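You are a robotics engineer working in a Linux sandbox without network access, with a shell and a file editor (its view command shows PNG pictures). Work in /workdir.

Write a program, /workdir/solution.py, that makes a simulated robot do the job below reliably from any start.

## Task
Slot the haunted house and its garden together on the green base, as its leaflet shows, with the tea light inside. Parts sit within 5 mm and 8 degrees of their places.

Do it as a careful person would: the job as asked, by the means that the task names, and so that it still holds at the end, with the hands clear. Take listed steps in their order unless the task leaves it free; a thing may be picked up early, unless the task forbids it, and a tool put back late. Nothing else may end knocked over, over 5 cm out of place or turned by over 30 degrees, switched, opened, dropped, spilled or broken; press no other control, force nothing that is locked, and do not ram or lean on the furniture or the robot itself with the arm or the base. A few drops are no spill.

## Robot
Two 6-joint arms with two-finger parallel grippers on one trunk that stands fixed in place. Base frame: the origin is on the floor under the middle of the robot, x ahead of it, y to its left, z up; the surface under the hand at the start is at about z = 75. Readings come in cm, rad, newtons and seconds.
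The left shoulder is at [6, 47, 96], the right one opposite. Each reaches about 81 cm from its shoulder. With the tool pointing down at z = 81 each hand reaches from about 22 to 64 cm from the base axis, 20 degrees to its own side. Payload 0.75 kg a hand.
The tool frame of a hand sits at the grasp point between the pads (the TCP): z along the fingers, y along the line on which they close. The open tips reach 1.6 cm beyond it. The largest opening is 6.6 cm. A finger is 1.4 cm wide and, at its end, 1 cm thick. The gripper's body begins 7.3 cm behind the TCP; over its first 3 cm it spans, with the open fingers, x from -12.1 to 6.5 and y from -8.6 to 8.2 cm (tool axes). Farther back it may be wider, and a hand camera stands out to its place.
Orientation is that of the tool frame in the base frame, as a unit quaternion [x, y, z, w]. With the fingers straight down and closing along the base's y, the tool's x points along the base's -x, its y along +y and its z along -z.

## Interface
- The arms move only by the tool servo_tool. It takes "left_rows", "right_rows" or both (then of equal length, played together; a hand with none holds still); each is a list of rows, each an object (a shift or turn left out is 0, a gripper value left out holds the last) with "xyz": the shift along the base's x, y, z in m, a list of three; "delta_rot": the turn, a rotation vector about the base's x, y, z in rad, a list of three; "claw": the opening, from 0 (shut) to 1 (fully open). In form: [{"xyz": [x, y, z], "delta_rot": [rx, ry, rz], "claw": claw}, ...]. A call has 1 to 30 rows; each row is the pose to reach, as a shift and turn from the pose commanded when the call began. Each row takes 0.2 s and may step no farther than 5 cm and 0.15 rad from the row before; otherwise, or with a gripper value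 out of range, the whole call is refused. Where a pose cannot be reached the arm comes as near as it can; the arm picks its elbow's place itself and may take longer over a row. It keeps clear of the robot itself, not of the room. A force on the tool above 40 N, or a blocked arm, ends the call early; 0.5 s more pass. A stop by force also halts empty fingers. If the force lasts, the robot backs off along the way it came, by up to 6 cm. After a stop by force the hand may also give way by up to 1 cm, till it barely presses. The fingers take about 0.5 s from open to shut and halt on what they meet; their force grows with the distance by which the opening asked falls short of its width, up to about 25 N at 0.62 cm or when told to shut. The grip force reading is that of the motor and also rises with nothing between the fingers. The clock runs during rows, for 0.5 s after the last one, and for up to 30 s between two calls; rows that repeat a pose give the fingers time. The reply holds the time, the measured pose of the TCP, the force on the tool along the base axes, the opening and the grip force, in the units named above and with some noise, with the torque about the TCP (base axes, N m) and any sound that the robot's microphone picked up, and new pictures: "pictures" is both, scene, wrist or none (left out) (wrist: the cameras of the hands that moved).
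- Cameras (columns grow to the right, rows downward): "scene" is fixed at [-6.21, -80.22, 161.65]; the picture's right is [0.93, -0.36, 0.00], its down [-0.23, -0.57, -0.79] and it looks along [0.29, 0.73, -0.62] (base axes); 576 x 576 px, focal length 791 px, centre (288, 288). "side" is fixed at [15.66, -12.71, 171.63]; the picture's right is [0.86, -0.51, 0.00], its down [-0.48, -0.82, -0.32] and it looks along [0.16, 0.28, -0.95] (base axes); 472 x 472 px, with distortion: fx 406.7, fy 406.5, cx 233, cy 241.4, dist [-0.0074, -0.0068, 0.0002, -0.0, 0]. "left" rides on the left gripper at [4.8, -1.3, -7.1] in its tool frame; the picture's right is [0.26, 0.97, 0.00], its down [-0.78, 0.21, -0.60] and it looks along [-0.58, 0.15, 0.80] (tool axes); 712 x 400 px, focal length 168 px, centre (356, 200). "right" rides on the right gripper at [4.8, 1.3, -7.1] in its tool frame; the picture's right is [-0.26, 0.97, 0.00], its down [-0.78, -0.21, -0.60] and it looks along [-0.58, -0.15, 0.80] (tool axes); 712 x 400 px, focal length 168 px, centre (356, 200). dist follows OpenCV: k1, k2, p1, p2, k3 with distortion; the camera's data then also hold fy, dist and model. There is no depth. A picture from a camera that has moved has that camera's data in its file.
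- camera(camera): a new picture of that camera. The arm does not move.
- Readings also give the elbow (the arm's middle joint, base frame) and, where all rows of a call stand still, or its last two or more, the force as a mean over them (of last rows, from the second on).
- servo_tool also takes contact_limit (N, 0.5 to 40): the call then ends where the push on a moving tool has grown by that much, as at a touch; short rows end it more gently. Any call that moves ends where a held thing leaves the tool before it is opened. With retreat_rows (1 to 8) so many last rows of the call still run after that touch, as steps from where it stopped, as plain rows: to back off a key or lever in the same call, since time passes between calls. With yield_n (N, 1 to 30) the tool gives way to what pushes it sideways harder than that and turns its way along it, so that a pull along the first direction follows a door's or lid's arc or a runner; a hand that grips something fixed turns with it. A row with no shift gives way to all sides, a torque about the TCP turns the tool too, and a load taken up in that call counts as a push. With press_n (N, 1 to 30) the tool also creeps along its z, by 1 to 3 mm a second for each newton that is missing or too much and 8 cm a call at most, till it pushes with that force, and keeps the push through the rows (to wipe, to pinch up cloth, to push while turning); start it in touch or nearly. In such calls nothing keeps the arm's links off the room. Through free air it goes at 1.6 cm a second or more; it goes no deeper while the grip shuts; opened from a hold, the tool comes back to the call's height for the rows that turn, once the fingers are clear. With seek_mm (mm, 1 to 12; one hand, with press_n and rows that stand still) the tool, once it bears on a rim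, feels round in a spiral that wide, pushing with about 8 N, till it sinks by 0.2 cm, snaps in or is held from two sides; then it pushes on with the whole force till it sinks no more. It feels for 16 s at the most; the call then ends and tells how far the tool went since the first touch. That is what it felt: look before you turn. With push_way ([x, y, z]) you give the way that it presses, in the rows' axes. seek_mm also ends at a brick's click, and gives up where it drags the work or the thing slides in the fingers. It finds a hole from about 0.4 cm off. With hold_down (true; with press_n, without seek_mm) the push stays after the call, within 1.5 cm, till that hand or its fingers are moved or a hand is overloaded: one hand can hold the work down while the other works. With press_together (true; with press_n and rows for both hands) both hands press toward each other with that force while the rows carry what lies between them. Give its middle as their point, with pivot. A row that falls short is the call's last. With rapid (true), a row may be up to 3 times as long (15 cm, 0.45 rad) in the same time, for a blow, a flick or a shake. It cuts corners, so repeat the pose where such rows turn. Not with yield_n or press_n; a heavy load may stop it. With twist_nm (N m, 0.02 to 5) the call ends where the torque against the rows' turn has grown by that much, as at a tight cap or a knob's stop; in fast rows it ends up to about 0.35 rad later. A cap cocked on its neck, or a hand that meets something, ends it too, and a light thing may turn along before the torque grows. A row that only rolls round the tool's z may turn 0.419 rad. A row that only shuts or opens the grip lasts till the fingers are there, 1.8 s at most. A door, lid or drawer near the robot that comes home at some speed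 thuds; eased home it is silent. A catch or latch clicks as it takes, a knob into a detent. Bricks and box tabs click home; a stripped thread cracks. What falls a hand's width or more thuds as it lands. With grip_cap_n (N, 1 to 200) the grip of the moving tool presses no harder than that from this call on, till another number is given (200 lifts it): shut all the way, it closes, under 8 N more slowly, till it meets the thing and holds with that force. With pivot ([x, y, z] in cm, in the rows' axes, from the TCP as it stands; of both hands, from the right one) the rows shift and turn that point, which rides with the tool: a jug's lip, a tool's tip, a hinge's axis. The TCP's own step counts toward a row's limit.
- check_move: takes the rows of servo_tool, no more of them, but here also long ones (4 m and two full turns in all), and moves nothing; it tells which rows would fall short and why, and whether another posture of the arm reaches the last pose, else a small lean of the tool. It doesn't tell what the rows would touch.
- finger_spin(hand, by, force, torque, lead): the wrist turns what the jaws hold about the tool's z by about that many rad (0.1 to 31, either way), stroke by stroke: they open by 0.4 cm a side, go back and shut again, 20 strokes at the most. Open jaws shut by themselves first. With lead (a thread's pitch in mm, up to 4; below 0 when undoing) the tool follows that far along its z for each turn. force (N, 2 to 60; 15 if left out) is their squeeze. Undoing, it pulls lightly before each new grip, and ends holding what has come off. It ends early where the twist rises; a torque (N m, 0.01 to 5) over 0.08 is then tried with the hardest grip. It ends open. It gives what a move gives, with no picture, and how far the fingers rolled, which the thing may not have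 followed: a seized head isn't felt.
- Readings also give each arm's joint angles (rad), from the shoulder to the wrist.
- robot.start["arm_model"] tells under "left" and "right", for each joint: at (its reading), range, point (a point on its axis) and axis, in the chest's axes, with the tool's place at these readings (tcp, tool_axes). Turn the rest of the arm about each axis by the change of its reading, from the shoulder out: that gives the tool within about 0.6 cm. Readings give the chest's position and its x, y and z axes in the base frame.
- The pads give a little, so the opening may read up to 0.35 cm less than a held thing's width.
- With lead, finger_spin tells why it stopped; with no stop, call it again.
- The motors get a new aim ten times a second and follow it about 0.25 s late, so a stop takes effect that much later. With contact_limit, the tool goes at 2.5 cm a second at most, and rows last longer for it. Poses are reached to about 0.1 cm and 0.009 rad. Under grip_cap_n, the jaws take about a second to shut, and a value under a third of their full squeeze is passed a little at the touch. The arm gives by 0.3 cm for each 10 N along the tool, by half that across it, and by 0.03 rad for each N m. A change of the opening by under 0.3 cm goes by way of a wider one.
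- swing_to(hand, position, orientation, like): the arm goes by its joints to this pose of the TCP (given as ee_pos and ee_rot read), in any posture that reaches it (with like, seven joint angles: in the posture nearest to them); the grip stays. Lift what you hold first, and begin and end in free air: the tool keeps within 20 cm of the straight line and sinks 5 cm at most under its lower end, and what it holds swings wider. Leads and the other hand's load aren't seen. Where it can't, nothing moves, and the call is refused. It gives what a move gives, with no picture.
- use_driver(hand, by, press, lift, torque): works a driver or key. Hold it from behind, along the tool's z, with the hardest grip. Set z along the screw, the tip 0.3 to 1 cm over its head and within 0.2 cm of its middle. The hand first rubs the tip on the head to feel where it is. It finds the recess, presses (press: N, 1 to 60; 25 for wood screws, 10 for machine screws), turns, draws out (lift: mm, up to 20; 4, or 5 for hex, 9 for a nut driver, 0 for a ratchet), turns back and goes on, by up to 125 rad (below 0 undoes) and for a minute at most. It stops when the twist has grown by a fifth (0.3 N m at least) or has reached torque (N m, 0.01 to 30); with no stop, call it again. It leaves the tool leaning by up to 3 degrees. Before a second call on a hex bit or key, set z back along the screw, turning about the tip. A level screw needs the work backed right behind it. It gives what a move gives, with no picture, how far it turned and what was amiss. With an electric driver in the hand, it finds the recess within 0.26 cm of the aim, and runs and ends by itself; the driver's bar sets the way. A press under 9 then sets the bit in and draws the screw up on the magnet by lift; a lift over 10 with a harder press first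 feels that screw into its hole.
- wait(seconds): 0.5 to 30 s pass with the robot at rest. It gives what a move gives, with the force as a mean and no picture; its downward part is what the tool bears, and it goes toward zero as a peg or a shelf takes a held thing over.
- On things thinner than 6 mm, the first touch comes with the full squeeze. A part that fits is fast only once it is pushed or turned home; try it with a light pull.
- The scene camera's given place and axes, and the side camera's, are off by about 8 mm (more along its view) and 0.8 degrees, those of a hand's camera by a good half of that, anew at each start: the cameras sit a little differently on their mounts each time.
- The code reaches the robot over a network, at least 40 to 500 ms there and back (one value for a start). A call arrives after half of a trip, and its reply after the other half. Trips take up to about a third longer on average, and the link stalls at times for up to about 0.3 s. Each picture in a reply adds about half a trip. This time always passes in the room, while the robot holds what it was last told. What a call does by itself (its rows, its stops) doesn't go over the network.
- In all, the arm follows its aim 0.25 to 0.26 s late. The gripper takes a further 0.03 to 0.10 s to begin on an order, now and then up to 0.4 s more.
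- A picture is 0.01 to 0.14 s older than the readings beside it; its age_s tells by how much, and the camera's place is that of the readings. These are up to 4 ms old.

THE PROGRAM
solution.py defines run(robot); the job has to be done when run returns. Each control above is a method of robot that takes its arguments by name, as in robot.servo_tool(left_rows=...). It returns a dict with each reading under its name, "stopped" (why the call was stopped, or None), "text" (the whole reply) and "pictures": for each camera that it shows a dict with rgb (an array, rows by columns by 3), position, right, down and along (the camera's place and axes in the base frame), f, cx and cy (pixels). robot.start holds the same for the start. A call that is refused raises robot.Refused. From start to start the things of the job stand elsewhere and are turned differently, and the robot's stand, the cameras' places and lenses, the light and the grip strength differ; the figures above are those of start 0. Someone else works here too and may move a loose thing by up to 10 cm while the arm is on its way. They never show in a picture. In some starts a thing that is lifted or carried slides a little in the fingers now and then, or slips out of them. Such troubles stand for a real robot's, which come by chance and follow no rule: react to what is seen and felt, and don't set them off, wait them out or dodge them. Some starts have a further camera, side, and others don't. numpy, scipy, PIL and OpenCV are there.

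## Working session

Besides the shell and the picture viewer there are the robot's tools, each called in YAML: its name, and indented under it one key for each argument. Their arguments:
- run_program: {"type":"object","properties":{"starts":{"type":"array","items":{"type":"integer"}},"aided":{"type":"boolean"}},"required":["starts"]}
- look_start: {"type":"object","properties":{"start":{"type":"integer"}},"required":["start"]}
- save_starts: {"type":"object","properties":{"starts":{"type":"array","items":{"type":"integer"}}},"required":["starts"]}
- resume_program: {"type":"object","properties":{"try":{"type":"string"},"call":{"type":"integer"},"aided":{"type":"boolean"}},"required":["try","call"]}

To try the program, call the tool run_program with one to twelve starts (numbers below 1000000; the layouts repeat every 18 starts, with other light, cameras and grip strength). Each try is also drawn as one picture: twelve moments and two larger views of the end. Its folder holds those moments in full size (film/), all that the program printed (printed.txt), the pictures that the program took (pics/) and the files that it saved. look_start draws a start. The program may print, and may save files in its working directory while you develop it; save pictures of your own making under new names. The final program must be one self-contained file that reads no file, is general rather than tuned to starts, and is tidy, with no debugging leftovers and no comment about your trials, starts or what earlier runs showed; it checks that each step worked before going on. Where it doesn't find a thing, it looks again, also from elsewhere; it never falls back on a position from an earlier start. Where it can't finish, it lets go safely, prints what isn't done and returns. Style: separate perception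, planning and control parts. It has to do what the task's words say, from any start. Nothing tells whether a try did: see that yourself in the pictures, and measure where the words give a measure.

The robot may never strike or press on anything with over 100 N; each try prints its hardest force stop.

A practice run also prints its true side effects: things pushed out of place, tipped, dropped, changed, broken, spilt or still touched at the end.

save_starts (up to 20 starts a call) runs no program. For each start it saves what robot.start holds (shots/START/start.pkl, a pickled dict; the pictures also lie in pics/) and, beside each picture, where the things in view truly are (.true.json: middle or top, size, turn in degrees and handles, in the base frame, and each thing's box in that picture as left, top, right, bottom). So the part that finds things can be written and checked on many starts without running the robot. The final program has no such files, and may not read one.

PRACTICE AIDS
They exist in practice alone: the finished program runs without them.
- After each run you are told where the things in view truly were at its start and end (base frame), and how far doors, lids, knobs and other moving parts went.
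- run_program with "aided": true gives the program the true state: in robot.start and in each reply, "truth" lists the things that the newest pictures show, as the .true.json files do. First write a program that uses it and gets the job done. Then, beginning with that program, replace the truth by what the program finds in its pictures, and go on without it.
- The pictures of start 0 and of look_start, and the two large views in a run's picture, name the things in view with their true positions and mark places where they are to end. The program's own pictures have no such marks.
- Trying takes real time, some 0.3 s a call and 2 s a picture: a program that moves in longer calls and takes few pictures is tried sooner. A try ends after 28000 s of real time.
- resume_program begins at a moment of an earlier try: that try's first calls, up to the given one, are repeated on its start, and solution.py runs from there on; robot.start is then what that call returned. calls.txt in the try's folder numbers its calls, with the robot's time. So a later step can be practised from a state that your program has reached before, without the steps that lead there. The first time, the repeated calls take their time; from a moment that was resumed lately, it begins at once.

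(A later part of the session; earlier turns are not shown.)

run_program:
  starts: [95,103,105,106,109,114,113,98,99,100,101,102]

```text
start 95: the program ran to its end; ended at 982 s after 496 calls; force stops 3, the hardest at 44 N; side effects: house front on the floor; house side0 on the floor; house side1 on the floor; house light on the floor; picture: runs/043_start95/film.png
truly, at the start (base frame, cm): slotted lawn base middle [42.6, 12.0, 75.7], turned -90.0 degrees; rear house wall middle [57.5, 34.5, 81.2], turned -90.0 degrees; door house wall middle [53.3, 34.5, 81.2], turned -90.0 degrees; short house wall middle [49.1, 34.5, 78.8], turned -90.0 degrees; short house wall middle [44.9, 34.5, 78.8], turned -90.0 degrees; plywood bat middle [45.8, -17.8, 77.2], turned -90.0 degrees; forked tree middle [54.2, -9.8, 80.9], turned -90.0 degrees; tall tree middle [54.2, -18.4, 80.9], turned -90.0 degrees; plywood moon middle [58.4, -14.0, 81.5], turned -90.0 degrees; plywood ghost middle [50.0, -18.0, 78.8], turned -90.0 degrees; plywood gravestone middle [45.8, -9.8, 77.9], turned -90.0 degrees; picket fence middle [40.7, 34.5, 77.4], turned -90.0 degrees; picket fence middle [36.5, 34.5, 77.4], turned -90.0 degrees; garden gate middle [50.0, -9.8, 78.3], turned -90.0 degrees; wooden pumpkin middle [65.3, -23.5, 76.4], turned -99.0 degrees; wooden pumpkin middle [63.6, -8.0, 76.3], turned -96.0 degrees
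truly, at the end (base frame, cm): slotted lawn base middle [44.3, 25.0, 78.8], turned 89.0 degrees; rear house wall middle [25.0, 34.5, 7.5], turned -98.0 degrees; door house wall middle [25.1, 34.3, 1.5], turned -100.0 degrees; short house wall middle [23.8, 30.6, 4.4], turned -100.0 degrees; short house wall middle [26.8, 38.2, 4.4], turned 81.0 degrees; plywood bat middle [30.2, 29.1, 77.8], turned 155.0 degrees; forked tree middle [46.8, 22.8, 75.1], turned 149.0 degrees; tall tree middle [52.3, 31.8, 83.1], turned 88.0 degrees; plywood moon middle [58.4, -14.0, 81.5], turned -90.0 degrees; plywood ghost middle [50.0, -18.0, 78.8], turned -90.0 degrees; plywood gravestone middle [45.8, -9.8, 77.9], turned -90.0 degrees; picket fence middle [40.5, 34.5, 77.6], turned -90.0 degrees; picket fence middle [36.5, 34.5, 77.4], turned -90.0 degrees; garden gate middle [50.0, -9.8, 78.3], turned -90.0 degrees; wooden pumpkin middle [65.3, -23.5, 76.4], turned -99.0 degrees; wooden pumpkin middle [63.6, -8.0, 76.3], turned -96.0 degrees
tall tree: the arm did not get through
tall tree: the arm did not get through
tall tree: the arm did not get through
tall tree: the arm did not get through
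tall tree: the arms keep meeting things, so it is left
gravestone: the arms keep meeting things, so it is left
ghost: the arms keep meeting things, so it is left
moon: the arms keep meeting things, so it is left
first pumpkin: the arms keep meeting things, so it is left
second pumpkin: the arms keep meeting things, so it is left
gate: the arms keep meeting things, so it is left
first fence: the arms keep meeting things, so it is left
second fence: the arms keep meeting things, so it is left
door wall: it does not show in its place
door wall: the arms keep meeting things, so it is left
rear wall: it does not show in its place
first side wall: it does not show in its place
second side wall: it does not show in its place
roof: it does not show in its place
bat: it does not show in its place
forked tree: it does not show in its place
forked tree: the arms keep meeting things, so it is left
Not done: door wall, rear wall, first side wall, second side wall, roof, bat, forked tree, tall tree, gravestone, ghost, moon, first pumpkin, second pumpkin, gate, first fence, second fence

start 103: the program ran to its end; ended at 2366 s after 969 calls; force stops 0; side effects: none; picture: runs/043_start103/film.png
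truly, at the start (base frame, cm): slotted lawn base middle [31.8, 18.9, 75.7], turned -88.0 degrees; rear house wall middle [47.5, 39.5, 81.2], turned -90.0 degrees; door house wall middle [43.3, 39.5, 81.2], turned -90.0 degrees; short house wall middle [39.1, 39.5, 78.8], turned -90.0 degrees; short house wall middle [34.9, 39.5, 78.8], turned -90.0 degrees; plywood bat middle [35.8, -12.8, 77.2], turned -90.0 degrees; forked tree middle [44.2, -4.8, 80.9], turned -90.0 degrees; tall tree middle [44.2, -13.4, 80.9], turned -90.0 degrees; plywood moon middle [48.4, -9.0, 81.5], turned -90.0 degrees; plywood ghost middle [40.0, -13.0, 78.8], turned -90.0 degrees; plywood gravestone middle [35.8, -4.8, 77.9], turned -90.0 degrees; picket fence middle [30.7, 39.5, 77.4], turned -90.0 degrees; picket fence middle [26.5, 39.5, 77.4], turned -90.0 degrees; garden gate middle [40.0, -4.8, 78.3], turned -90.0 degrees; wooden pumpkin middle [27.1, -1.8, 76.8], turned 121.0 degrees; wooden pumpkin middle [26.5, -13.3, 76.8], turned -136.0 degrees
truly, at the end (base frame, cm): slotted lawn base middle [31.7, 19.1, 75.7], turned -88.0 degrees; rear house wall middle [37.9, 19.3, 81.2], turned -88.0 degrees; door house wall middle [31.5, 19.1, 81.2], turned -88.0 degrees; short house wall middle [34.8, 15.2, 79.8], turned 2.0 degrees; short house wall middle [34.6, 23.2, 79.8], turned 1.0 degrees; plywood bat middle [34.8, 19.2, 89.0], turned -88.0 degrees; forked tree middle [35.5, 29.3, 80.9], turned -88.0 degrees; tall tree middle [35.6, 29.3, 81.9], turned 2.0 degrees; plywood moon middle [38.8, 9.0, 81.5], turned -88.0 degrees; plywood ghost middle [33.1, 8.9, 78.8], turned -88.0 degrees; plywood gravestone middle [28.6, 29.1, 77.9], turned -88.0 degrees; picket fence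 middle [24.6, 11.1, 77.4], turned -88.0 degrees; picket fence middle [24.1, 26.7, 77.4], turned -88.0 degrees; garden gate middle [24.4, 18.9, 78.3], turned -88.0 degrees; wooden pumpkin middle [27.8, 23.2, 77.5], turned -41.0 degrees; wooden pumpkin middle [28.0, 13.8, 77.5], turned -20.0 degrees
first pumpkin: it lies otherwise than it did
first pumpkin: it lies otherwise than it did
first pumpkin: it has turned in the fingers
first pumpkin: it does not go in
first pumpkin: it does not go in
All parts are in their places.

start 105: the program ran to its end; ended at 1849 s after 785 calls; force stops 0; side effects: none; picture: runs/043_start105/film.png
truly, at the start (base frame, cm): slotted lawn base middle [31.5, 13.3, 75.7], turned -90.0 degrees; rear house wall middle [47.5, 34.5, 81.2], turned -90.0 degrees; door house wall middle [43.3, 34.5, 81.2], turned -90.0 degrees; short house wall middle [39.1, 34.5, 78.8], turned -90.0 degrees; short house wall middle [34.9, 34.5, 78.8], turned -90.0 degrees; plywood bat middle [35.8, -17.8, 77.2], turned -90.0 degrees; forked tree middle [44.2, -9.8, 80.9], turned -90.0 degrees; tall tree middle [44.2, -18.4, 80.9], turned -90.0 degrees; plywood moon middle [48.4, -14.0, 81.5], turned -90.0 degrees; plywood ghost middle [40.0, -18.0, 78.8], turned -90.0 degrees; plywood gravestone middle [35.8, -9.8, 77.9], turned -90.0 degrees; picket fence middle [30.7, 34.5, 77.4], turned -90.0 degrees; picket fence middle [26.5, 34.5, 77.4], turned -90.0 degrees; garden gate middle [40.0, -9.8, 78.3], turned -90.0 degrees; wooden pumpkin middle [48.2, -25.9, 76.8], turned 152.0 degrees; wooden pumpkin middle [39.8, -25.9, 76.8], turned 125.0 degrees
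truly, at the end (base frame, cm): slotted lawn base middle [31.6, 13.2, 75.7], turned -90.0 degrees; rear house wall middle [37.8, 13.1, 81.2], turned -90.0 degrees; door house wall middle [31.4, 13.2, 81.2], turned -90.0 degrees; short house wall middle [34.6, 9.2, 79.8], turned -1.0 degrees; short house wall middle [34.6, 17.2, 79.8], turned 179.0 degrees; plywood bat middle [34.5, 13.1, 89.0], turned -90.0 degrees; forked tree middle [35.7, 23.1, 80.9], turned -90.0 degrees; tall tree middle [35.8, 23.1, 81.9], turned 0.0 degrees; plywood moon middle [37.9, 2.9, 81.5], turned 89.0 degrees; plywood ghost middle [32.5, 2.9, 78.8], turned -90.0 degrees; plywood gravestone middle [28.8, 23.1, 77.9], turned -90.0 degrees; picket fence middle [24.2, 5.3, 77.4], turned -90.0 degrees; picket fence middle [24.2, 21.0, 77.4], turned -90.0 degrees; garden gate middle [24.2, 13.2, 78.3], turned -90.0 degrees; wooden pumpkin middle [27.6, 8.0, 77.5], turned -55.0 degrees; wooden pumpkin middle [27.7, 17.4, 77.5], turned -83.0 degrees
All parts are in their places.

start 106: the program ran to its end; ended at 1778 s after 864 calls; force stops 0; side effects: none; picture: runs/043_start106/film.png
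truly, at the start (base frame, cm): slotted lawn base middle [43.7, 9.0, 75.7], turned -89.0 degrees; rear house wall middle [57.5, 34.5, 81.2], turned -90.0 degrees; door house wall middle [53.3, 34.5, 81.2], turned -90.0 degrees; short house wall middle [49.1, 34.5, 78.8], turned -90.0 degrees; short house wall middle [44.9, 34.5, 78.8], turned -90.0 degrees; plywood bat middle [45.8, -17.8, 77.2], turned -90.0 degrees; forked tree middle [54.2, -9.8, 80.9], turned -90.0 degrees; tall tree middle [54.2, -18.4, 80.9], turned -90.0 degrees; plywood moon middle [58.4, -14.0, 81.5], turned -90.0 degrees; plywood ghost middle [50.0, -18.0, 78.8], turned -90.0 degrees; plywood gravestone middle [45.8, -9.8, 77.9], turned -90.0 degrees; picket fence middle [40.7, 34.5, 77.4], turned -90.0 degrees; picket fence middle [36.5, 34.5, 77.4], turned -90.0 degrees; garden gate middle [50.0, -9.8, 78.3], turned -90.0 degrees; wooden pumpkin middle [34.3, -9.9, 76.8], turned -151.0 degrees; wooden pumpkin middle [32.4, -17.7, 76.8], turned -64.0 degrees
truly, at the end (base frame, cm): slotted lawn base middle [44.2, 8.9, 75.7], turned -89.0 degrees; rear house wall middle [50.4, 8.9, 81.2], turned -89.0 degrees; door house wall middle [44.0, 8.9, 81.2], turned -89.0 degrees; short house wall middle [47.3, 5.0, 79.8], turned 0.0 degrees; short house wall middle [47.2, 12.9, 79.8], turned 0.0 degrees; plywood bat middle [47.2, 8.9, 89.0], turned -90.0 degrees; forked tree middle [48.4, 19.0, 80.9], turned -89.0 degrees; tall tree middle [48.4, 19.0, 81.9], turned 1.0 degrees; plywood moon middle [50.8, -1.3, 81.5], turned -89.0 degrees; plywood ghost middle [45.4, -1.4, 78.8], turned -89.0 degrees; plywood gravestone middle [41.3, 18.8, 77.9], turned -89.0 degrees; picket fence middle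 [37.0, 0.9, 77.4], turned -89.0 degrees; picket fence middle [36.7, 16.6, 77.4], turned -89.0 degrees; garden gate middle [36.8, 8.7, 78.3], turned -89.0 degrees; wooden pumpkin middle [40.3, 13.0, 77.5], turned -70.0 degrees; wooden pumpkin middle [40.5, 3.6, 77.5], turned -167.0 degrees
gravestone: it is not in the fingers
All parts are in their places.

start 109: the program ran to its end; ended at 2016 s after 907 calls; force stops 0; side effects: none; picture: runs/043_start109/film.png
truly, at the start (base frame, cm): slotted lawn base middle [42.5, 10.5, 75.7], turned -97.0 degrees; rear house wall middle [57.5, 34.5, 81.2], turned -90.0 degrees; door house wall middle [53.3, 34.5, 81.2], turned -90.0 degrees; short house wall middle [49.1, 34.5, 78.8], turned -90.0 degrees; short house wall middle [44.9, 34.5, 78.8], turned -90.0 degrees; plywood bat middle [45.8, -17.8, 77.2], turned -90.0 degrees; forked tree middle [54.2, -9.8, 80.9], turned -90.0 degrees; tall tree middle [54.2, -18.4, 80.9], turned -90.0 degrees; plywood moon middle [58.4, -14.0, 81.5], turned -90.0 degrees; plywood ghost middle [50.0, -18.0, 78.8], turned -90.0 degrees; plywood gravestone middle [45.8, -9.8, 77.9], turned -90.0 degrees; picket fence middle [40.7, 34.5, 77.4], turned -90.0 degrees; picket fence middle [36.5, 34.5, 77.4], turned -90.0 degrees; garden gate middle [50.0, -9.8, 78.3], turned -90.0 degrees; wooden pumpkin middle [31.2, -24.6, 76.3], turned 67.0 degrees; wooden pumpkin middle [54.1, -24.5, 76.8], turned -38.0 degrees
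truly, at the end (base frame, cm): slotted lawn base middle [42.8, 10.8, 75.7], turned -97.0 degrees; rear house wall middle [48.9, 10.1, 81.2], turned -97.0 degrees; door house wall middle [42.6, 10.9, 81.2], turned -97.0 degrees; short house wall middle [45.3, 6.6, 79.8], turned -7.0 degrees; short house wall middle [46.2, 14.5, 79.8], turned -7.0 degrees; plywood bat middle [45.7, 10.5, 89.0], turned -97.0 degrees; forked tree middle [48.0, 20.2, 80.9], turned 83.0 degrees; tall tree middle [48.2, 20.2, 81.9], turned -7.0 degrees; plywood moon middle [47.9, -0.1, 81.5], turned -97.0 degrees; plywood ghost middle [42.5, 0.5, 78.8], turned -97.0 degrees; plywood gravestone middle [41.2, 21.0, 77.9], turned -97.0 degrees; picket fence middle [34.5, 4.0, 77.4], turned -97.0 degrees; picket fence middle [36.3, 19.5, 77.4], turned -97.0 degrees; garden gate middle [35.4, 11.8, 78.3], turned -97.0 degrees; wooden pumpkin middle [39.4, 15.4, 77.5], turned -1.0 degrees; wooden pumpkin middle [38.3, 6.2, 77.5], turned -114.0 degrees
All parts are in their places.

start 114: the program ran to its end; ended at 1449 s after 699 calls; force stops 0; side effects: none; picture: runs/043_start114/film.png
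truly, at the start (base frame, cm): slotted lawn base middle [28.4, 16.5, 75.7], turned -90.0 degrees; rear house wall middle [42.5, 39.5, 81.2], turned -90.0 degrees; door house wall middle [38.3, 39.5, 81.2], turned -90.0 degrees; short house wall middle [34.1, 39.5, 78.8], turned -90.0 degrees; short house wall middle [29.9, 39.5, 78.8], turned -90.0 degrees; plywood bat middle [30.8, -12.8, 77.2], turned -90.0 degrees; forked tree middle [39.2, -4.8, 80.9], turned -90.0 degrees; tall tree middle [39.2, -13.4, 80.9], turned -90.0 degrees; plywood moon middle [43.4, -9.0, 81.5], turned -90.0 degrees; plywood ghost middle [35.0, -13.0, 78.8], turned -90.0 degrees; plywood gravestone middle [30.8, -4.8, 77.9], turned -90.0 degrees; picket fence middle [25.7, 39.5, 77.4], turned -90.0 degrees; picket fence middle [21.5, 39.5, 77.4], turned -90.0 degrees; garden gate middle [35.0, -4.8, 78.3], turned -90.0 degrees; wooden pumpkin middle [19.9, -4.2, 76.3], turned 129.0 degrees; wooden pumpkin middle [34.2, -20.6, 76.8], turned 35.0 degrees
truly, at the end (base frame, cm): slotted lawn base middle [28.1, 16.6, 75.7], turned -90.0 degrees; rear house wall middle [34.3, 16.6, 81.2], turned -90.0 degrees; door house wall middle [27.9, 16.6, 81.2], turned -90.0 degrees; short house wall middle [31.1, 12.6, 79.8], turned -180.0 degrees; short house wall middle [31.1, 20.6, 79.8], turned 0.0 degrees; plywood bat middle [31.1, 16.6, 89.0], turned -93.0 degrees; forked tree middle [32.4, 26.6, 80.9], turned -90.0 degrees; tall tree middle [32.3, 26.6, 81.9], turned -180.0 degrees; plywood moon middle [34.6, 6.4, 81.5], turned 90.0 degrees; plywood ghost middle [29.2, 6.4, 78.8], turned -90.0 degrees; plywood gravestone middle [25.3, 26.6, 77.9], turned -90.0 degrees; picket fence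 middle [20.7, 8.8, 77.4], turned 91.0 degrees; picket fence middle [20.7, 24.4, 77.4], turned 90.0 degrees; garden gate middle [20.7, 16.6, 78.3], turned -90.0 degrees; wooden pumpkin middle [24.2, 20.8, 77.5], turned 125.0 degrees; wooden pumpkin middle [24.2, 11.4, 77.5], turned 180.0 degrees
All parts are in their places.

start 113: the program ran to its end; ended at 2178 s after 1011 calls; force stops 0; side effects: none; picture: runs/043_start113/film.png
truly, at the start (base frame, cm): slotted lawn base middle [42.6, 12.0, 75.7], turned -90.0 degrees; rear house wall middle [57.5, 34.5, 81.2], turned -90.0 degrees; door house wall middle [53.3, 34.5, 81.2], turned -90.0 degrees; short house wall middle [49.1, 34.5, 78.8], turned -90.0 degrees; short house wall middle [44.9, 34.5, 78.8], turned -90.0 degrees; plywood bat middle [45.8, -17.8, 77.2], turned -90.0 degrees; forked tree middle [54.2, -9.8, 80.9], turned -90.0 degrees; tall tree middle [54.2, -18.4, 80.9], turned -90.0 degrees; plywood moon middle [58.4, -14.0, 81.5], turned -90.0 degrees; plywood ghost middle [50.0, -18.0, 78.8], turned -90.0 degrees; plywood gravestone middle [45.8, -9.8, 77.9], turned -90.0 degrees; picket fence middle [40.7, 34.5, 77.4], turned -90.0 degrees; picket fence middle [36.5, 34.5, 77.4], turned -90.0 degrees; garden gate middle [50.0, -9.8, 78.3], turned -90.0 degrees; wooden pumpkin middle [65.3, -23.5, 76.4], turned -99.0 degrees; wooden pumpkin middle [63.6, -8.0, 76.3], turned -96.0 degrees
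truly, at the end (base frame, cm): slotted lawn base middle [42.8, 11.8, 75.7], turned -91.0 degrees; rear house wall middle [49.0, 11.6, 81.2], turned -91.0 degrees; door house wall middle [42.6, 11.7, 81.2], turned -91.0 degrees; short house wall middle [45.7, 7.7, 79.8], turned 179.0 degrees; short house wall middle [45.8, 15.6, 79.8], turned 179.0 degrees; plywood bat middle [45.7, 11.7, 89.0], turned -90.0 degrees; forked tree middle [47.2, 21.7, 80.9], turned 89.0 degrees; tall tree middle [47.2, 21.7, 81.9], turned -2.0 degrees; plywood moon middle [49.4, 1.4, 81.5], turned -91.0 degrees; plywood ghost middle [43.7, 1.5, 78.8], turned -91.0 degrees; plywood gravestone middle [40.1, 21.7, 77.9], turned 90.0 degrees; picket fence middle [35.3, 4.0, 77.4], turned -91.0 degrees; picket fence middle [35.5, 19.7, 77.4], turned -91.0 degrees; garden gate middle [35.4, 11.9, 78.3], turned -91.0 degrees; wooden pumpkin middle [38.9, 6.7, 77.5], turned -145.0 degrees; wooden pumpkin middle [39.0, 16.0, 77.5], turned -64.0 degrees
All parts are in their places.

start 98: the program ran to its end; ended at 1578 s after 795 calls; force stops 0; side effects: none; picture: runs/043_start98/film.png
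truly, at the start (base frame, cm): slotted lawn base middle [31.6, 10.4, 75.7], turned -93.0 degrees; rear house wall middle [47.5, 34.5, 81.2], turned -90.0 degrees; door house wall middle [43.3, 34.5, 81.2], turned -90.0 degrees; short house wall middle [39.1, 34.5, 78.8], turned -90.0 degrees; short house wall middle [34.9, 34.5, 78.8], turned -90.0 degrees; plywood bat middle [35.8, -17.8, 77.2], turned -90.0 degrees; forked tree middle [44.2, -9.8, 80.9], turned -90.0 degrees; tall tree middle [44.2, -18.4, 80.9], turned -90.0 degrees; plywood moon middle [48.4, -14.0, 81.5], turned -90.0 degrees; plywood ghost middle [40.0, -18.0, 78.8], turned -90.0 degrees; plywood gravestone middle [35.8, -9.8, 77.9], turned -90.0 degrees; picket fence middle [30.7, 34.5, 77.4], turned -90.0 degrees; picket fence middle [26.5, 34.5, 77.4], turned -90.0 degrees; garden gate middle [40.0, -9.8, 78.3], turned -90.0 degrees; wooden pumpkin middle [24.5, -12.8, 76.8], turned 52.0 degrees; wooden pumpkin middle [56.2, -15.9, 76.3], turned -75.0 degrees
truly, at the end (base frame, cm): slotted lawn base middle [31.8, 10.5, 75.7], turned -93.0 degrees; rear house wall middle [38.0, 10.1, 81.2], turned -93.0 degrees; door house wall middle [31.6, 10.4, 81.2], turned -93.0 degrees; short house wall middle [34.5, 6.3, 79.8], turned -3.0 degrees; short house wall middle [35.0, 14.2, 79.8], turned -3.0 degrees; plywood bat middle [34.8, 10.3, 89.0], turned -92.0 degrees; forked tree middle [36.6, 20.2, 80.9], turned -93.0 degrees; tall tree middle [36.6, 20.2, 81.9], turned -3.0 degrees; plywood moon middle [37.5, -0.2, 81.5], turned 87.0 degrees; plywood ghost middle [32.2, 0.1, 78.8], turned -94.0 degrees; plywood gravestone middle [29.6, 20.6, 77.9], turned -93.0 degrees; picket fence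 middle [23.9, 3.2, 77.4], turned -93.0 degrees; picket fence middle [24.8, 18.7, 77.4], turned -93.0 degrees; garden gate middle [24.4, 11.0, 78.3], turned -93.0 degrees; wooden pumpkin middle [28.2, 14.9, 77.5], turned 172.0 degrees; wooden pumpkin middle [27.5, 5.5, 77.5], turned -46.0 degrees
All parts are in their places.

start 99: the program ran to its end; ended at 1627 s after 818 calls; force stops 0; side effects: none; picture: runs/043_start99/film.png
truly, at the start (base frame, cm): slotted lawn base middle [37.6, 12.9, 75.7], turned -95.0 degrees; rear house wall middle [52.5, 34.5, 81.2], turned -90.0 degrees; door house wall middle [48.3, 34.5, 81.2], turned -90.0 degrees; short house wall middle [44.1, 34.5, 78.8], turned -90.0 degrees; short house wall middle [39.9, 34.5, 78.8], turned -90.0 degrees; plywood bat middle [40.8, -17.8, 77.2], turned -90.0 degrees; forked tree middle [49.2, -9.8, 80.9], turned -90.0 degrees; tall tree middle [49.2, -18.4, 80.9], turned -90.0 degrees; plywood moon middle [53.4, -14.0, 81.5], turned -90.0 degrees; plywood ghost middle [45.0, -18.0, 78.8], turned -90.0 degrees; plywood gravestone middle [40.8, -9.8, 77.9], turned -90.0 degrees; picket fence middle [35.7, 34.5, 77.4], turned -90.0 degrees; picket fence middle [31.5, 34.5, 77.4], turned -90.0 degrees; garden gate middle [45.0, -9.8, 78.3], turned -90.0 degrees; wooden pumpkin middle [36.5, -23.7, 76.8], turned -168.0 degrees; wooden pumpkin middle [30.9, -10.6, 76.8], turned -56.0 degrees
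truly, at the end (base frame, cm): slotted lawn base middle [38.0, 13.4, 75.7], turned -95.0 degrees; rear house wall middle [44.2, 12.9, 81.2], turned -95.0 degrees; door house wall middle [37.8, 13.4, 81.2], turned -95.0 degrees; short house wall middle [40.7, 9.2, 79.8], turned -5.0 degrees; short house wall middle [41.3, 17.1, 79.8], turned -5.0 degrees; plywood bat middle [41.0, 13.1, 89.0], turned -94.0 degrees; forked tree middle [43.1, 22.9, 80.9], turned -95.0 degrees; tall tree middle [43.1, 22.9, 81.9], turned -5.0 degrees; plywood moon middle [43.5, 2.6, 81.5], turned -95.0 degrees; plywood ghost middle [38.1, 3.0, 78.8], turned -95.0 degrees; plywood gravestone middle [36.1, 23.5, 77.9], turned -96.0 degrees; picket fence middle [30.0, 6.2, 77.4], turned -95.0 degrees; picket fence middle [31.3, 21.7, 77.4], turned -95.0 degrees; garden gate middle [30.6, 14.0, 78.3], turned -94.0 degrees; wooden pumpkin middle [33.7, 8.6, 77.5], turned 113.0 degrees; wooden pumpkin middle [34.5, 17.9, 77.5], turned -114.0 degrees
All parts are in their places.

start 100: the program ran to its end; ended at 1559 s after 706 calls; force stops 0; side effects: none; picture: runs/043_start100/film.png
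truly, at the start (base frame, cm): slotted lawn base middle [32.2, 11.8, 75.7], turned -95.0 degrees; rear house wall middle [47.5, 34.5, 81.2], turned -90.0 degrees; door house wall middle [43.3, 34.5, 81.2], turned -90.0 degrees; short house wall middle [39.1, 34.5, 78.8], turned -90.0 degrees; short house wall middle [34.9, 34.5, 78.8], turned -90.0 degrees; plywood bat middle [35.8, -17.8, 77.2], turned -90.0 degrees; forked tree middle [44.2, -9.8, 80.9], turned -90.0 degrees; tall tree middle [44.2, -18.4, 80.9], turned -90.0 degrees; plywood moon middle [48.4, -14.0, 81.5], turned -90.0 degrees; plywood ghost middle [40.0, -18.0, 78.8], turned -90.0 degrees; plywood gravestone middle [35.8, -9.8, 77.9], turned -90.0 degrees; picket fence middle [30.7, 34.5, 77.4], turned -90.0 degrees; picket fence middle [26.5, 34.5, 77.4], turned -90.0 degrees; garden gate middle [40.0, -9.8, 78.3], turned -90.0 degrees; wooden pumpkin middle [28.1, -25.5, 76.3], turned 158.0 degrees; wooden pumpkin middle [24.9, -16.0, 76.8], turned 86.0 degrees
truly, at the end (base frame, cm): slotted lawn base middle [32.3, 11.7, 75.7], turned -95.0 degrees; rear house wall middle [38.4, 11.3, 81.2], turned -95.0 degrees; door house wall middle [32.1, 11.8, 81.2], turned -95.0 degrees; short house wall middle [34.9, 7.5, 79.8], turned -5.0 degrees; short house wall middle [35.6, 15.5, 79.8], turned 175.0 degrees; plywood bat middle [35.3, 11.5, 89.0], turned -95.0 degrees; forked tree middle [37.4, 21.4, 80.9], turned -95.0 degrees; tall tree middle [37.4, 21.4, 81.9], turned -4.0 degrees; plywood moon middle [37.8, 1.0, 81.5], turned 86.0 degrees; plywood ghost middle [32.4, 1.4, 78.8], turned -95.0 degrees; plywood gravestone middle [30.3, 22.0, 77.9], turned -95.0 degrees; picket fence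 middle [24.3, 4.6, 77.4], turned -95.0 degrees; picket fence middle [25.5, 20.1, 77.4], turned -95.0 degrees; garden gate middle [24.9, 12.4, 78.3], turned -95.0 degrees; wooden pumpkin middle [27.9, 6.8, 77.5], turned -98.0 degrees; wooden pumpkin middle [28.8, 16.3, 77.5], turned -170.0 degrees
All parts are in their places.

start 101: the program ran to its end; ended at 1671 s after 814 calls; force stops 0; side effects: none; picture: runs/043_start101/film.png
truly, at the start (base frame, cm): slotted lawn base middle [33.2, 10.8, 75.7], turned -92.0 degrees; rear house wall middle [47.5, 34.5, 81.2], turned -90.0 degrees; door house wall middle [43.3, 34.5, 81.2], turned -90.0 degrees; short house wall middle [39.1, 34.5, 78.8], turned -90.0 degrees; short house wall middle [34.9, 34.5, 78.8], turned -90.0 degrees; plywood bat middle [35.8, -17.8, 77.2], turned -90.0 degrees; forked tree middle [44.2, -9.8, 80.9], turned -90.0 degrees; tall tree middle [44.2, -18.4, 80.9], turned -90.0 degrees; plywood moon middle [48.4, -14.0, 81.5], turned -90.0 degrees; plywood ghost middle [40.0, -18.0, 78.8], turned -90.0 degrees; plywood gravestone middle [35.8, -9.8, 77.9], turned -90.0 degrees; picket fence middle [30.7, 34.5, 77.4], turned -90.0 degrees; picket fence middle [26.5, 34.5, 77.4], turned -90.0 degrees; garden gate middle [40.0, -9.8, 78.3], turned -90.0 degrees; wooden pumpkin middle [34.7, -23.6, 76.8], turned 166.0 degrees; wooden pumpkin middle [47.9, 3.9, 76.8], turned 13.0 degrees
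truly, at the end (base frame, cm): slotted lawn base middle [33.4, 10.9, 75.7], turned -92.0 degrees; rear house wall middle [39.6, 10.8, 81.2], turned -92.0 degrees; door house wall middle [33.2, 11.0, 81.2], turned -92.0 degrees; short house wall middle [36.4, 6.9, 79.8], turned -2.0 degrees; short house wall middle [36.6, 14.9, 79.8], turned 178.0 degrees; plywood bat middle [36.4, 10.9, 89.0], turned -91.0 degrees; forked tree middle [37.8, 20.9, 80.9], turned -92.0 degrees; tall tree middle [38.0, 20.9, 81.9], turned -2.0 degrees; plywood moon middle [39.5, 0.4, 81.5], turned 88.0 degrees; plywood ghost middle [34.1, 0.5, 78.8], turned -92.0 degrees; plywood gravestone middle [31.0, 20.9, 77.9], turned -92.0 degrees; picket fence middle [25.8, 3.4, 77.4], turned -91.0 degrees; picket fence middle [26.3, 19.0, 77.4], turned -92.0 degrees; garden gate middle [26.1, 11.2, 78.3], turned -92.0 degrees; wooden pumpkin middle [29.4, 5.9, 77.5], turned 74.0 degrees; wooden pumpkin middle [29.7, 15.2, 77.5], turned 12.0 degrees
All parts are in their places.

start 102: the program ran to its end; ended at 1609 s after 805 calls; force stops 0; side effects: none; picture: runs/043_start102/film.png
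truly, at the start (base frame, cm): slotted lawn base middle [37.1, 15.4, 75.7], turned -89.0 degrees; rear house wall middle [52.5, 39.5, 81.2], turned -90.0 degrees; door house wall middle [48.3, 39.5, 81.2], turned -90.0 degrees; short house wall middle [44.1, 39.5, 78.8], turned -90.0 degrees; short house wall middle [39.9, 39.5, 78.8], turned -90.0 degrees; plywood bat middle [40.8, -12.8, 77.2], turned -90.0 degrees; forked tree middle [49.2, -4.8, 80.9], turned -90.0 degrees; tall tree middle [49.2, -13.4, 80.9], turned -90.0 degrees; plywood moon middle [53.4, -9.0, 81.5], turned -90.0 degrees; plywood ghost middle [45.0, -13.0, 78.8], turned -90.0 degrees; plywood gravestone middle [40.8, -4.8, 77.9], turned -90.0 degrees; picket fence middle [35.7, 39.5, 77.4], turned -90.0 degrees; picket fence middle [31.5, 39.5, 77.4], turned -90.0 degrees; garden gate middle [45.0, -4.8, 78.3], turned -90.0 degrees; wooden pumpkin middle [29.0, -3.6, 76.8], turned 111.0 degrees; wooden pumpkin middle [29.1, -13.7, 76.8], turned 129.0 degrees
truly, at the end (base frame, cm): slotted lawn base middle [37.5, 15.4, 75.7], turned -89.0 degrees; rear house wall middle [43.7, 15.6, 81.2], turned -89.0 degrees; door house wall middle [37.3, 15.5, 81.2], turned -89.0 degrees; short house wall middle [40.6, 11.5, 79.8], turned 1.0 degrees; short house wall middle [40.4, 19.5, 79.8], turned -179.0 degrees; plywood bat middle [40.6, 15.6, 89.0], turned -88.0 degrees; forked tree middle [41.6, 25.5, 80.9], turned -89.0 degrees; tall tree middle [41.6, 25.4, 81.9], turned 1.0 degrees; plywood moon middle [44.1, 5.3, 81.5], turned -89.0 degrees; plywood ghost middle [38.7, 5.1, 78.8], turned -89.0 degrees; plywood gravestone middle [34.5, 25.3, 77.9], turned -89.0 degrees; picket fence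 middle [30.3, 7.4, 77.4], turned -89.0 degrees; picket fence middle [29.9, 23.0, 77.4], turned -89.0 degrees; garden gate middle [30.1, 15.3, 78.3], turned -89.0 degrees; wooden pumpkin middle [33.6, 19.6, 77.5], turned -134.0 degrees; wooden pumpkin middle [33.8, 10.1, 77.5], turned -159.0 degrees
All parts are in their places.
```

View /workdir/runs/043_start95/film.png

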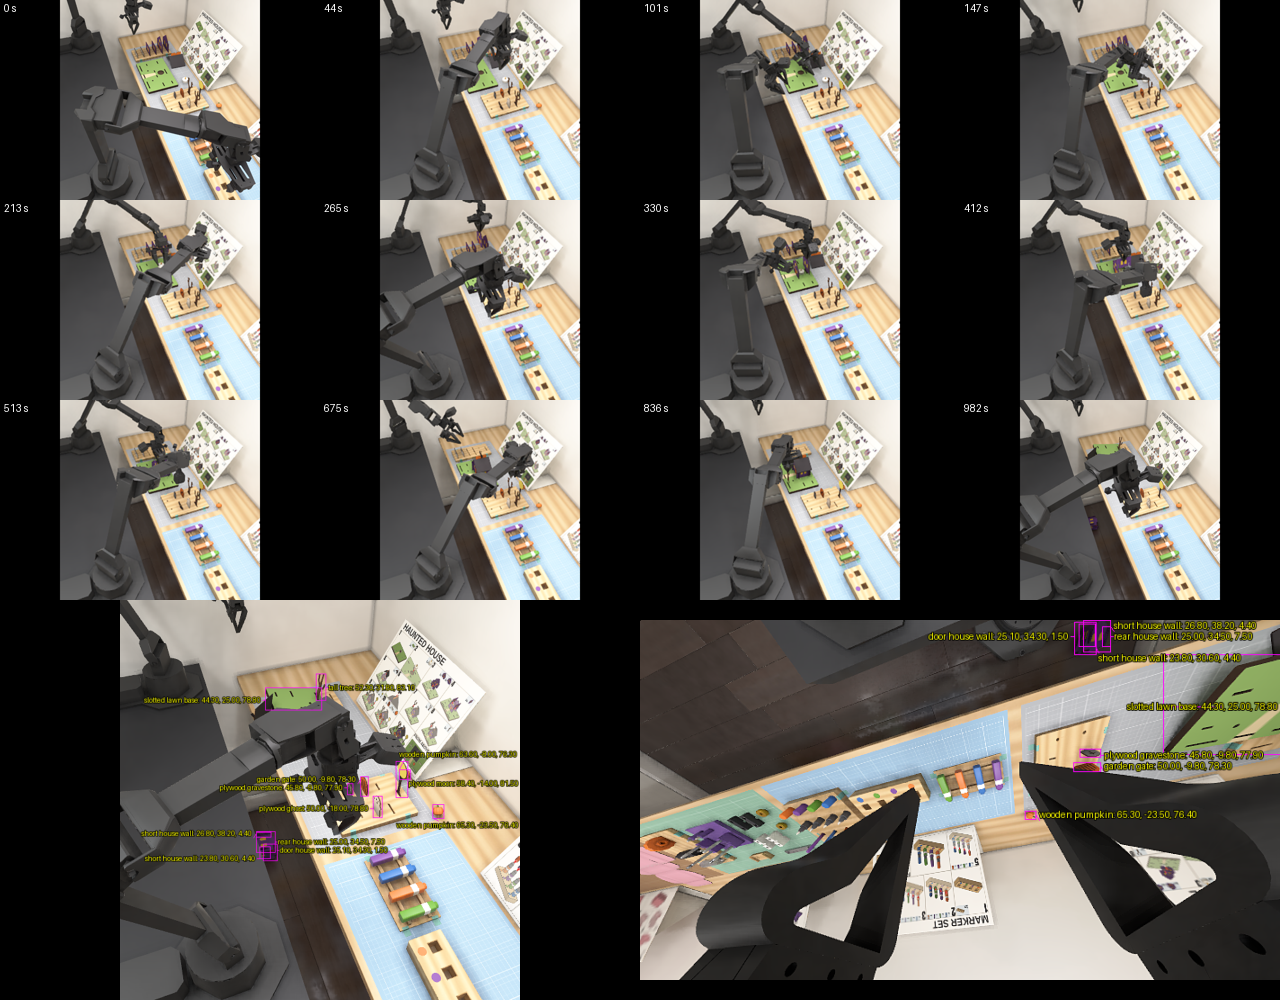

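```bash
cd /workdir; awk '/===== forked/{p=1} /===== gravestone/{p=0} p' runs/043_start95/trace.txt | sed -E 's/\[\(.*//' | cut -c1-210 | grep -vE "settle|dip " | head -110
```

```text
[347 669s] ===== forked tree 
[347 669s] take forked tree right lean 18 pinch [0.   1.75 6.3 ] at [54.93 -9.75 76.41] tilt 0 -> base False
[349 675s]    look r: base (209, 0.77) F (75, 0.89)  in base [ 11.51 -21.79  -0.02] [-0.06 -0.01  0.18] 
[351 680s]     line True asked [-0.02 -0.09 -4.18] got [-0.09 -0.13 -4.17] force [0.7, 1.4, 2.1] gap 1.92
[352 682s]   grip -> 0.38 gap 0.3 force 0.9
[354 684s]   grip -> 0.00 gap 0.25 force 32.9
[356 686s]     line True asked [0.  0.  1.6] got [-0.06 -0.17  0.98] force [0.0, -1.0, -3.1] gap 0.25
[358 688s]    look r: base (253, 0.79) F (36, 0.88)  in base [ 11.47 -21.83   4.07] [-0.77  0.2  -0.52] tip [ 0.01 -1.83  6.4 ] lean 18 True 
[358 688s] put forked tree right base False [-7.4 -7.8  0. ]
[361 699s]    look l: base (465, 0.8) F (70, 0.82) | r: base (422, 0.84) F (31, 0.85)  in base [-7.56 -7.52  4.42] [ 0.98 -0.34  0.37] tip [-0.   -1.77  6.23] lean 17 True 
[366 706s]    look r: base (422, 0.85) F (36, 0.83)  in base [-7.23 -7.79  1.51] [ 0.72 -0.03 -0.14] tip [-0.   -1.74  6.29] lean 18 True 
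[368 710s]   enter -> forked tree e 1.0 aside [0. 0.] h 1.08 off [ 0.06 -0.05] F 0.5
[374 715s]   lower forked tree floor None force 8.0: 0.85(3) 0.30(2) -0.07(3) -0.19(10) -0.18(9) -0.15(12)
[375 716s]    look l: base (451, 0.81) F (58, 0.79) | r: base (453, 0.83) F (28, 0.83)  in base [-7.4  -7.4  -0.03] [1.55 0.62 0.17] tip [-0.01 -1.75  6.32] lean 18 True 
[375 716s]   sits -> True h -0.03 [0.29 1.68] [ 0.    0.4  -0.03]
[377 721s]   grip -> 1.10 gap 1.09 force 0.0
[379 724s]    look l: base (447, 0.81) F (76, 0.81) | r: base (358, 0.84) F (32, 0.88)  in base [-7.41 -7.32 -0.02] [-0.36 -0.03  0.5 ] 
[379 724s] take forked tree left lean 9 pinch [0.  0.  3.4] at [36.03  4.7  76.38] tilt 0 -> base True
[379 724s] park right
[382 737s]    look l: base (230, 0.76) F (49, 0.73)  in base [-7.42 -7.32 -0.02] [-0.07 -0.03  0.42] 
[385 744s]     line True asked [-0.07 -0.07 -7.12] got [-0.23  0.01 -6.88] force [1.0, -1.0, 1.8] gap 1.86
[390 748s]   grip -> 0.38 gap 0.37 force 0.1
[392 750s]   grip -> 0.00 gap 0.27 force 33.0
[394 753s]     line True asked [0.  0.  1.6] got [ 0.06 -0.06  1.57] force [-1.1, 0.9, -2.8] gap 0.27
[396 755s]    look l: base (262, 0.81) F (91, 0.65)  in base [-7.39 -7.39  3.75] [ 0.35 -0.5  -1.13] tip [ 0.04 -0.09  3.57] lean 9 True 
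[396 755s] put forked tree left base True [ 4.3 10.   0. ]
[401 775s]    look r: base (281, 0.79) F (47, 0.86) | l: base (173, 0.69) F (98, 0.76)  in base [ 3.88 10.21  4.25] [  -4.47    4.   -179.47] tip [ 0.02 -0.08  3.64] lean 9 True 
[408 783s]    look l: base (114, 0.73) F (87, 0.73)  in base [4.4  9.93 1.73] [   1.     -1.21 -179.96] tip [ 0.04 -0.11  3.53] lean 9 True 
[411 786s]   enter -> forked tree e 1.0 aside [0. 0.] h 1.08 off [0.04 0.04] F 3.6
[415 790s]   lower forked tree floor None force 8.0: 0.70(2) 0.25(3) 0.16(9) 0.16(12)
[416 790s]    look r: base (270, 0.79) F (36, 0.76) | l: base (166, 0.77) F (83, 0.68)  in base [ 4.42 10.12  0.05] [   0.07   -0.17 -179.94] tip [ 0.03 -0.08  3.58] lean 9 True 
[416 790s]   sits -> True h 0.05 [0.18 0.13] [-0.12 -0.12  0.05]
[418 794s]   grip -> 1.10 gap 1.04 force 0.1
[420 798s]    look r: base (281, 0.8) F (79, 0.86) | l: base (204, 0.69) F (44, 0.81)  in base [ 4.41 10.11 -0.06] [  -0.02   -0.05 -179.29] 
[420 798s] ===== tall tree 
[420 798s] take tall tree right lean 9 pinch [0.  0.  7.4] at [ 55.02 -18.37  75.36] tilt 0 -> base False
[422 807s]    look r: base (40, 0.89) F (42, 0.9)  in base [ 11.46 -30.42  -1.1 ] [0.16 0.02 0.4 ] 
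[424 812s]     line True asked [ 0.2  -0.25 -3.98] got [ 0.08 -0.35 -3.94] force [1.0, -0.4, 2.3] gap 1.95
[426 814s]   grip -> 0.38 gap 0.32 force 0.7
[428 816s]   grip -> 0.00 gap 0.28 force 32.7
[430 818s]     line True asked [0.  0.  1.6] got [0.09 0.07 1.52] force [-0.7, -0.5, -2.3] gap 0.28
[432 820s]    look r: base (53, 0.87) F (56, 0.86)  in base [ 11.62 -30.4    3.61] [ 0.48 -0.14 -0.72] tip [ 0.   -0.14  7.14] lean 8 True 
[432 820s] put tall tree right base False [-7.4 -7.8 -1. ]
[437 843s]    look l: base (332, 0.86) F (58, 0.84) | r: base (205, 0.78) F (49, 0.85)  in base [-7.44 -7.72  2.73] [-0.28 -0.64  1.08] tip [ 0.   -0.15  7.17] lean 8 True 
[443 851s]    look r: base (259, 0.84) F (42, 0.83)  in base [-7.48 -7.57  0.44] [0.92 0.79 0.01] tip [ 0.   -0.12  7.12] lean 8 True 
[445 855s]   enter -> tall tree e 1.0 aside [0. 0.] h 0.93 off [0.03 0.16] F 0.3
[449 858s]   lower tall tree floor None force 8.0: 0.62(2) 0.43(2) 0.06(6) 0.01(11)
[450 860s]    look l: base (328, 0.86) F (48, 0.8) | r: base (292, 0.84) F (35, 0.82)  in base [-7.39 -7.63 -1.05] [0.16 0.37 0.1 ] tip [ 0.   -0.14  7.21] lean 9 True 
[450 860s]   sits -> True h -0.05 [0.17 0.42] [ 0.01  0.17 -0.05]
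[452 864s]   grip -> 1.10 gap 1.07 force 0.0
[454 867s]    look l: base (318, 0.85) F (62, 0.81) | r: base (372, 0.85) F (34, 0.91)  in base [-7.4  -7.59 -1.05] [-0.12 -0.3   0.02] 
[454 867s] take tall tree left lean 9 pinch [ 0.  -2.2  6.8] at [36.14  4.34 75.36] tilt 0 -> forked tree True
[454 867s] park right
[457 880s]    look l: base (264, 0.75) F (50, 0.78)  in base [-7.41 -7.6  -1.06] [-0.13 -0.1  -0.13] 
[459 885s]     line True asked [-0.14 -0.18 -4.43] got [-0.22 -0.09 -4.13] force [0.9, -1.9, 0.7] gap 1.93
[463 889s]   grip -> 0.38 gap 0.32 force 0.5
[465 891s]   grip -> 0.00 gap 0.22 force 32.6
[467 893s]     line True asked [0.  0.  1.6] got [-0.12  0.16  0.69] force [-0.8, 0.6, -7.9] gap 0.22
[468 894s]     line True asked [0.12 0.24 0.91] got [0.03 0.08 0.38] force [5.0, -12.7, -5.8] gap 0.22
[470 896s]    find base 1 False  3.6s
[470 896s]    look l: base (183, 0.01) F (107, 0.76)  in base [-7.53 -8.    2.42] [-7.82  1.83 -1.07] tip [-0.03 -2.16  6.84] lean 17 True 
[470 896s] put tall tree left forked tree True [0. 0. 0.]
[471 906s]    TEXT left hand out of reach, approached as far as the arm can: row 19 (row 19: joint 5 at its end (1 is at the shoulder); short by 1.7 cm and 0.105 rad)
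[471 906s]    TEXT heard: thud
tall tree: the arm did not get through
[473 908s]    find base 1 False  3.1s
[473 908s]    look l: base (169, 0.06) F (123, 0.21)  in base [ 2.66 10.73 20.18] [-3.89 -4.59 85.07] tip [-0.03 -2.16  6.84] lean 17 False 
[473 908s] put tall tree left forked tree True [0. 0. 0.]
[474 914s]    STOP stopped in row 3 (left hand): the force on the tool passed its limit at 44 N (the readings are from after the 
tall tree: the arm did not get through
[476 916s]    find base 1 False  3.4s
[476 916s]    look l: base (193, 0.04) F (51, 0.29)  in base [ 2.9  12.28 19.75] [-3.49 -4.63 87.95] tip [-0.03 -2.16  6.84] lean 17 False 
[476 916s] put tall tree left forked tree True [0. 0. 0.]
[477 923s]    STOP stopped in row 4 (left hand): the force on the tool passed its limit at 43 N (the readings are from after the 
tall tree: the arm did not get through
[478 924s]    look l: base (159, 0.03) F (115, 0.11)  in base [ 5.85 14.31 18.57] [-7.26 -5.46 94.05] tip [-0.03 -2.16  6.84] lean 17 False 
[478 924s] put tall tree left forked tree True [0. 0. 0.]
[479 927s]    STOP stopped in row 4 (left hand): the force on the tool passed its limit at 44 N (the readings are from after the 
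tall tree: the arm did not get through
tall tree: the arms keep meeting things, so it is left
[480 929s]    TEXT heard: thud, thud
[481 930s]    STOP stopped in row 4 (left hand): the held thing left the tool; the commanded pose is now the measured one
[481 930s]     line False asked [ 0.    0.   -4.61] got [-0.02  0.09 -1.1 ] force [-0.6, 0.7, -1.7] gap 0.0
[482 932s]   grip -> 1.10 gap 1.09 force 0.0
[494 973s] ===== forked tree {'unsure': True}
forked tree: the arms keep meeting things, so it is left
[494 973s] park left
[495 977s] park right
Not done: door wall, rear wall, first side wall, second side wall, roof, bat, forked tree, tall tree, gravestone, ghost, moon, first pumpkin, second pumpkin, gate, first fence, second fence
[496 982s] cpu 303.033699712
```

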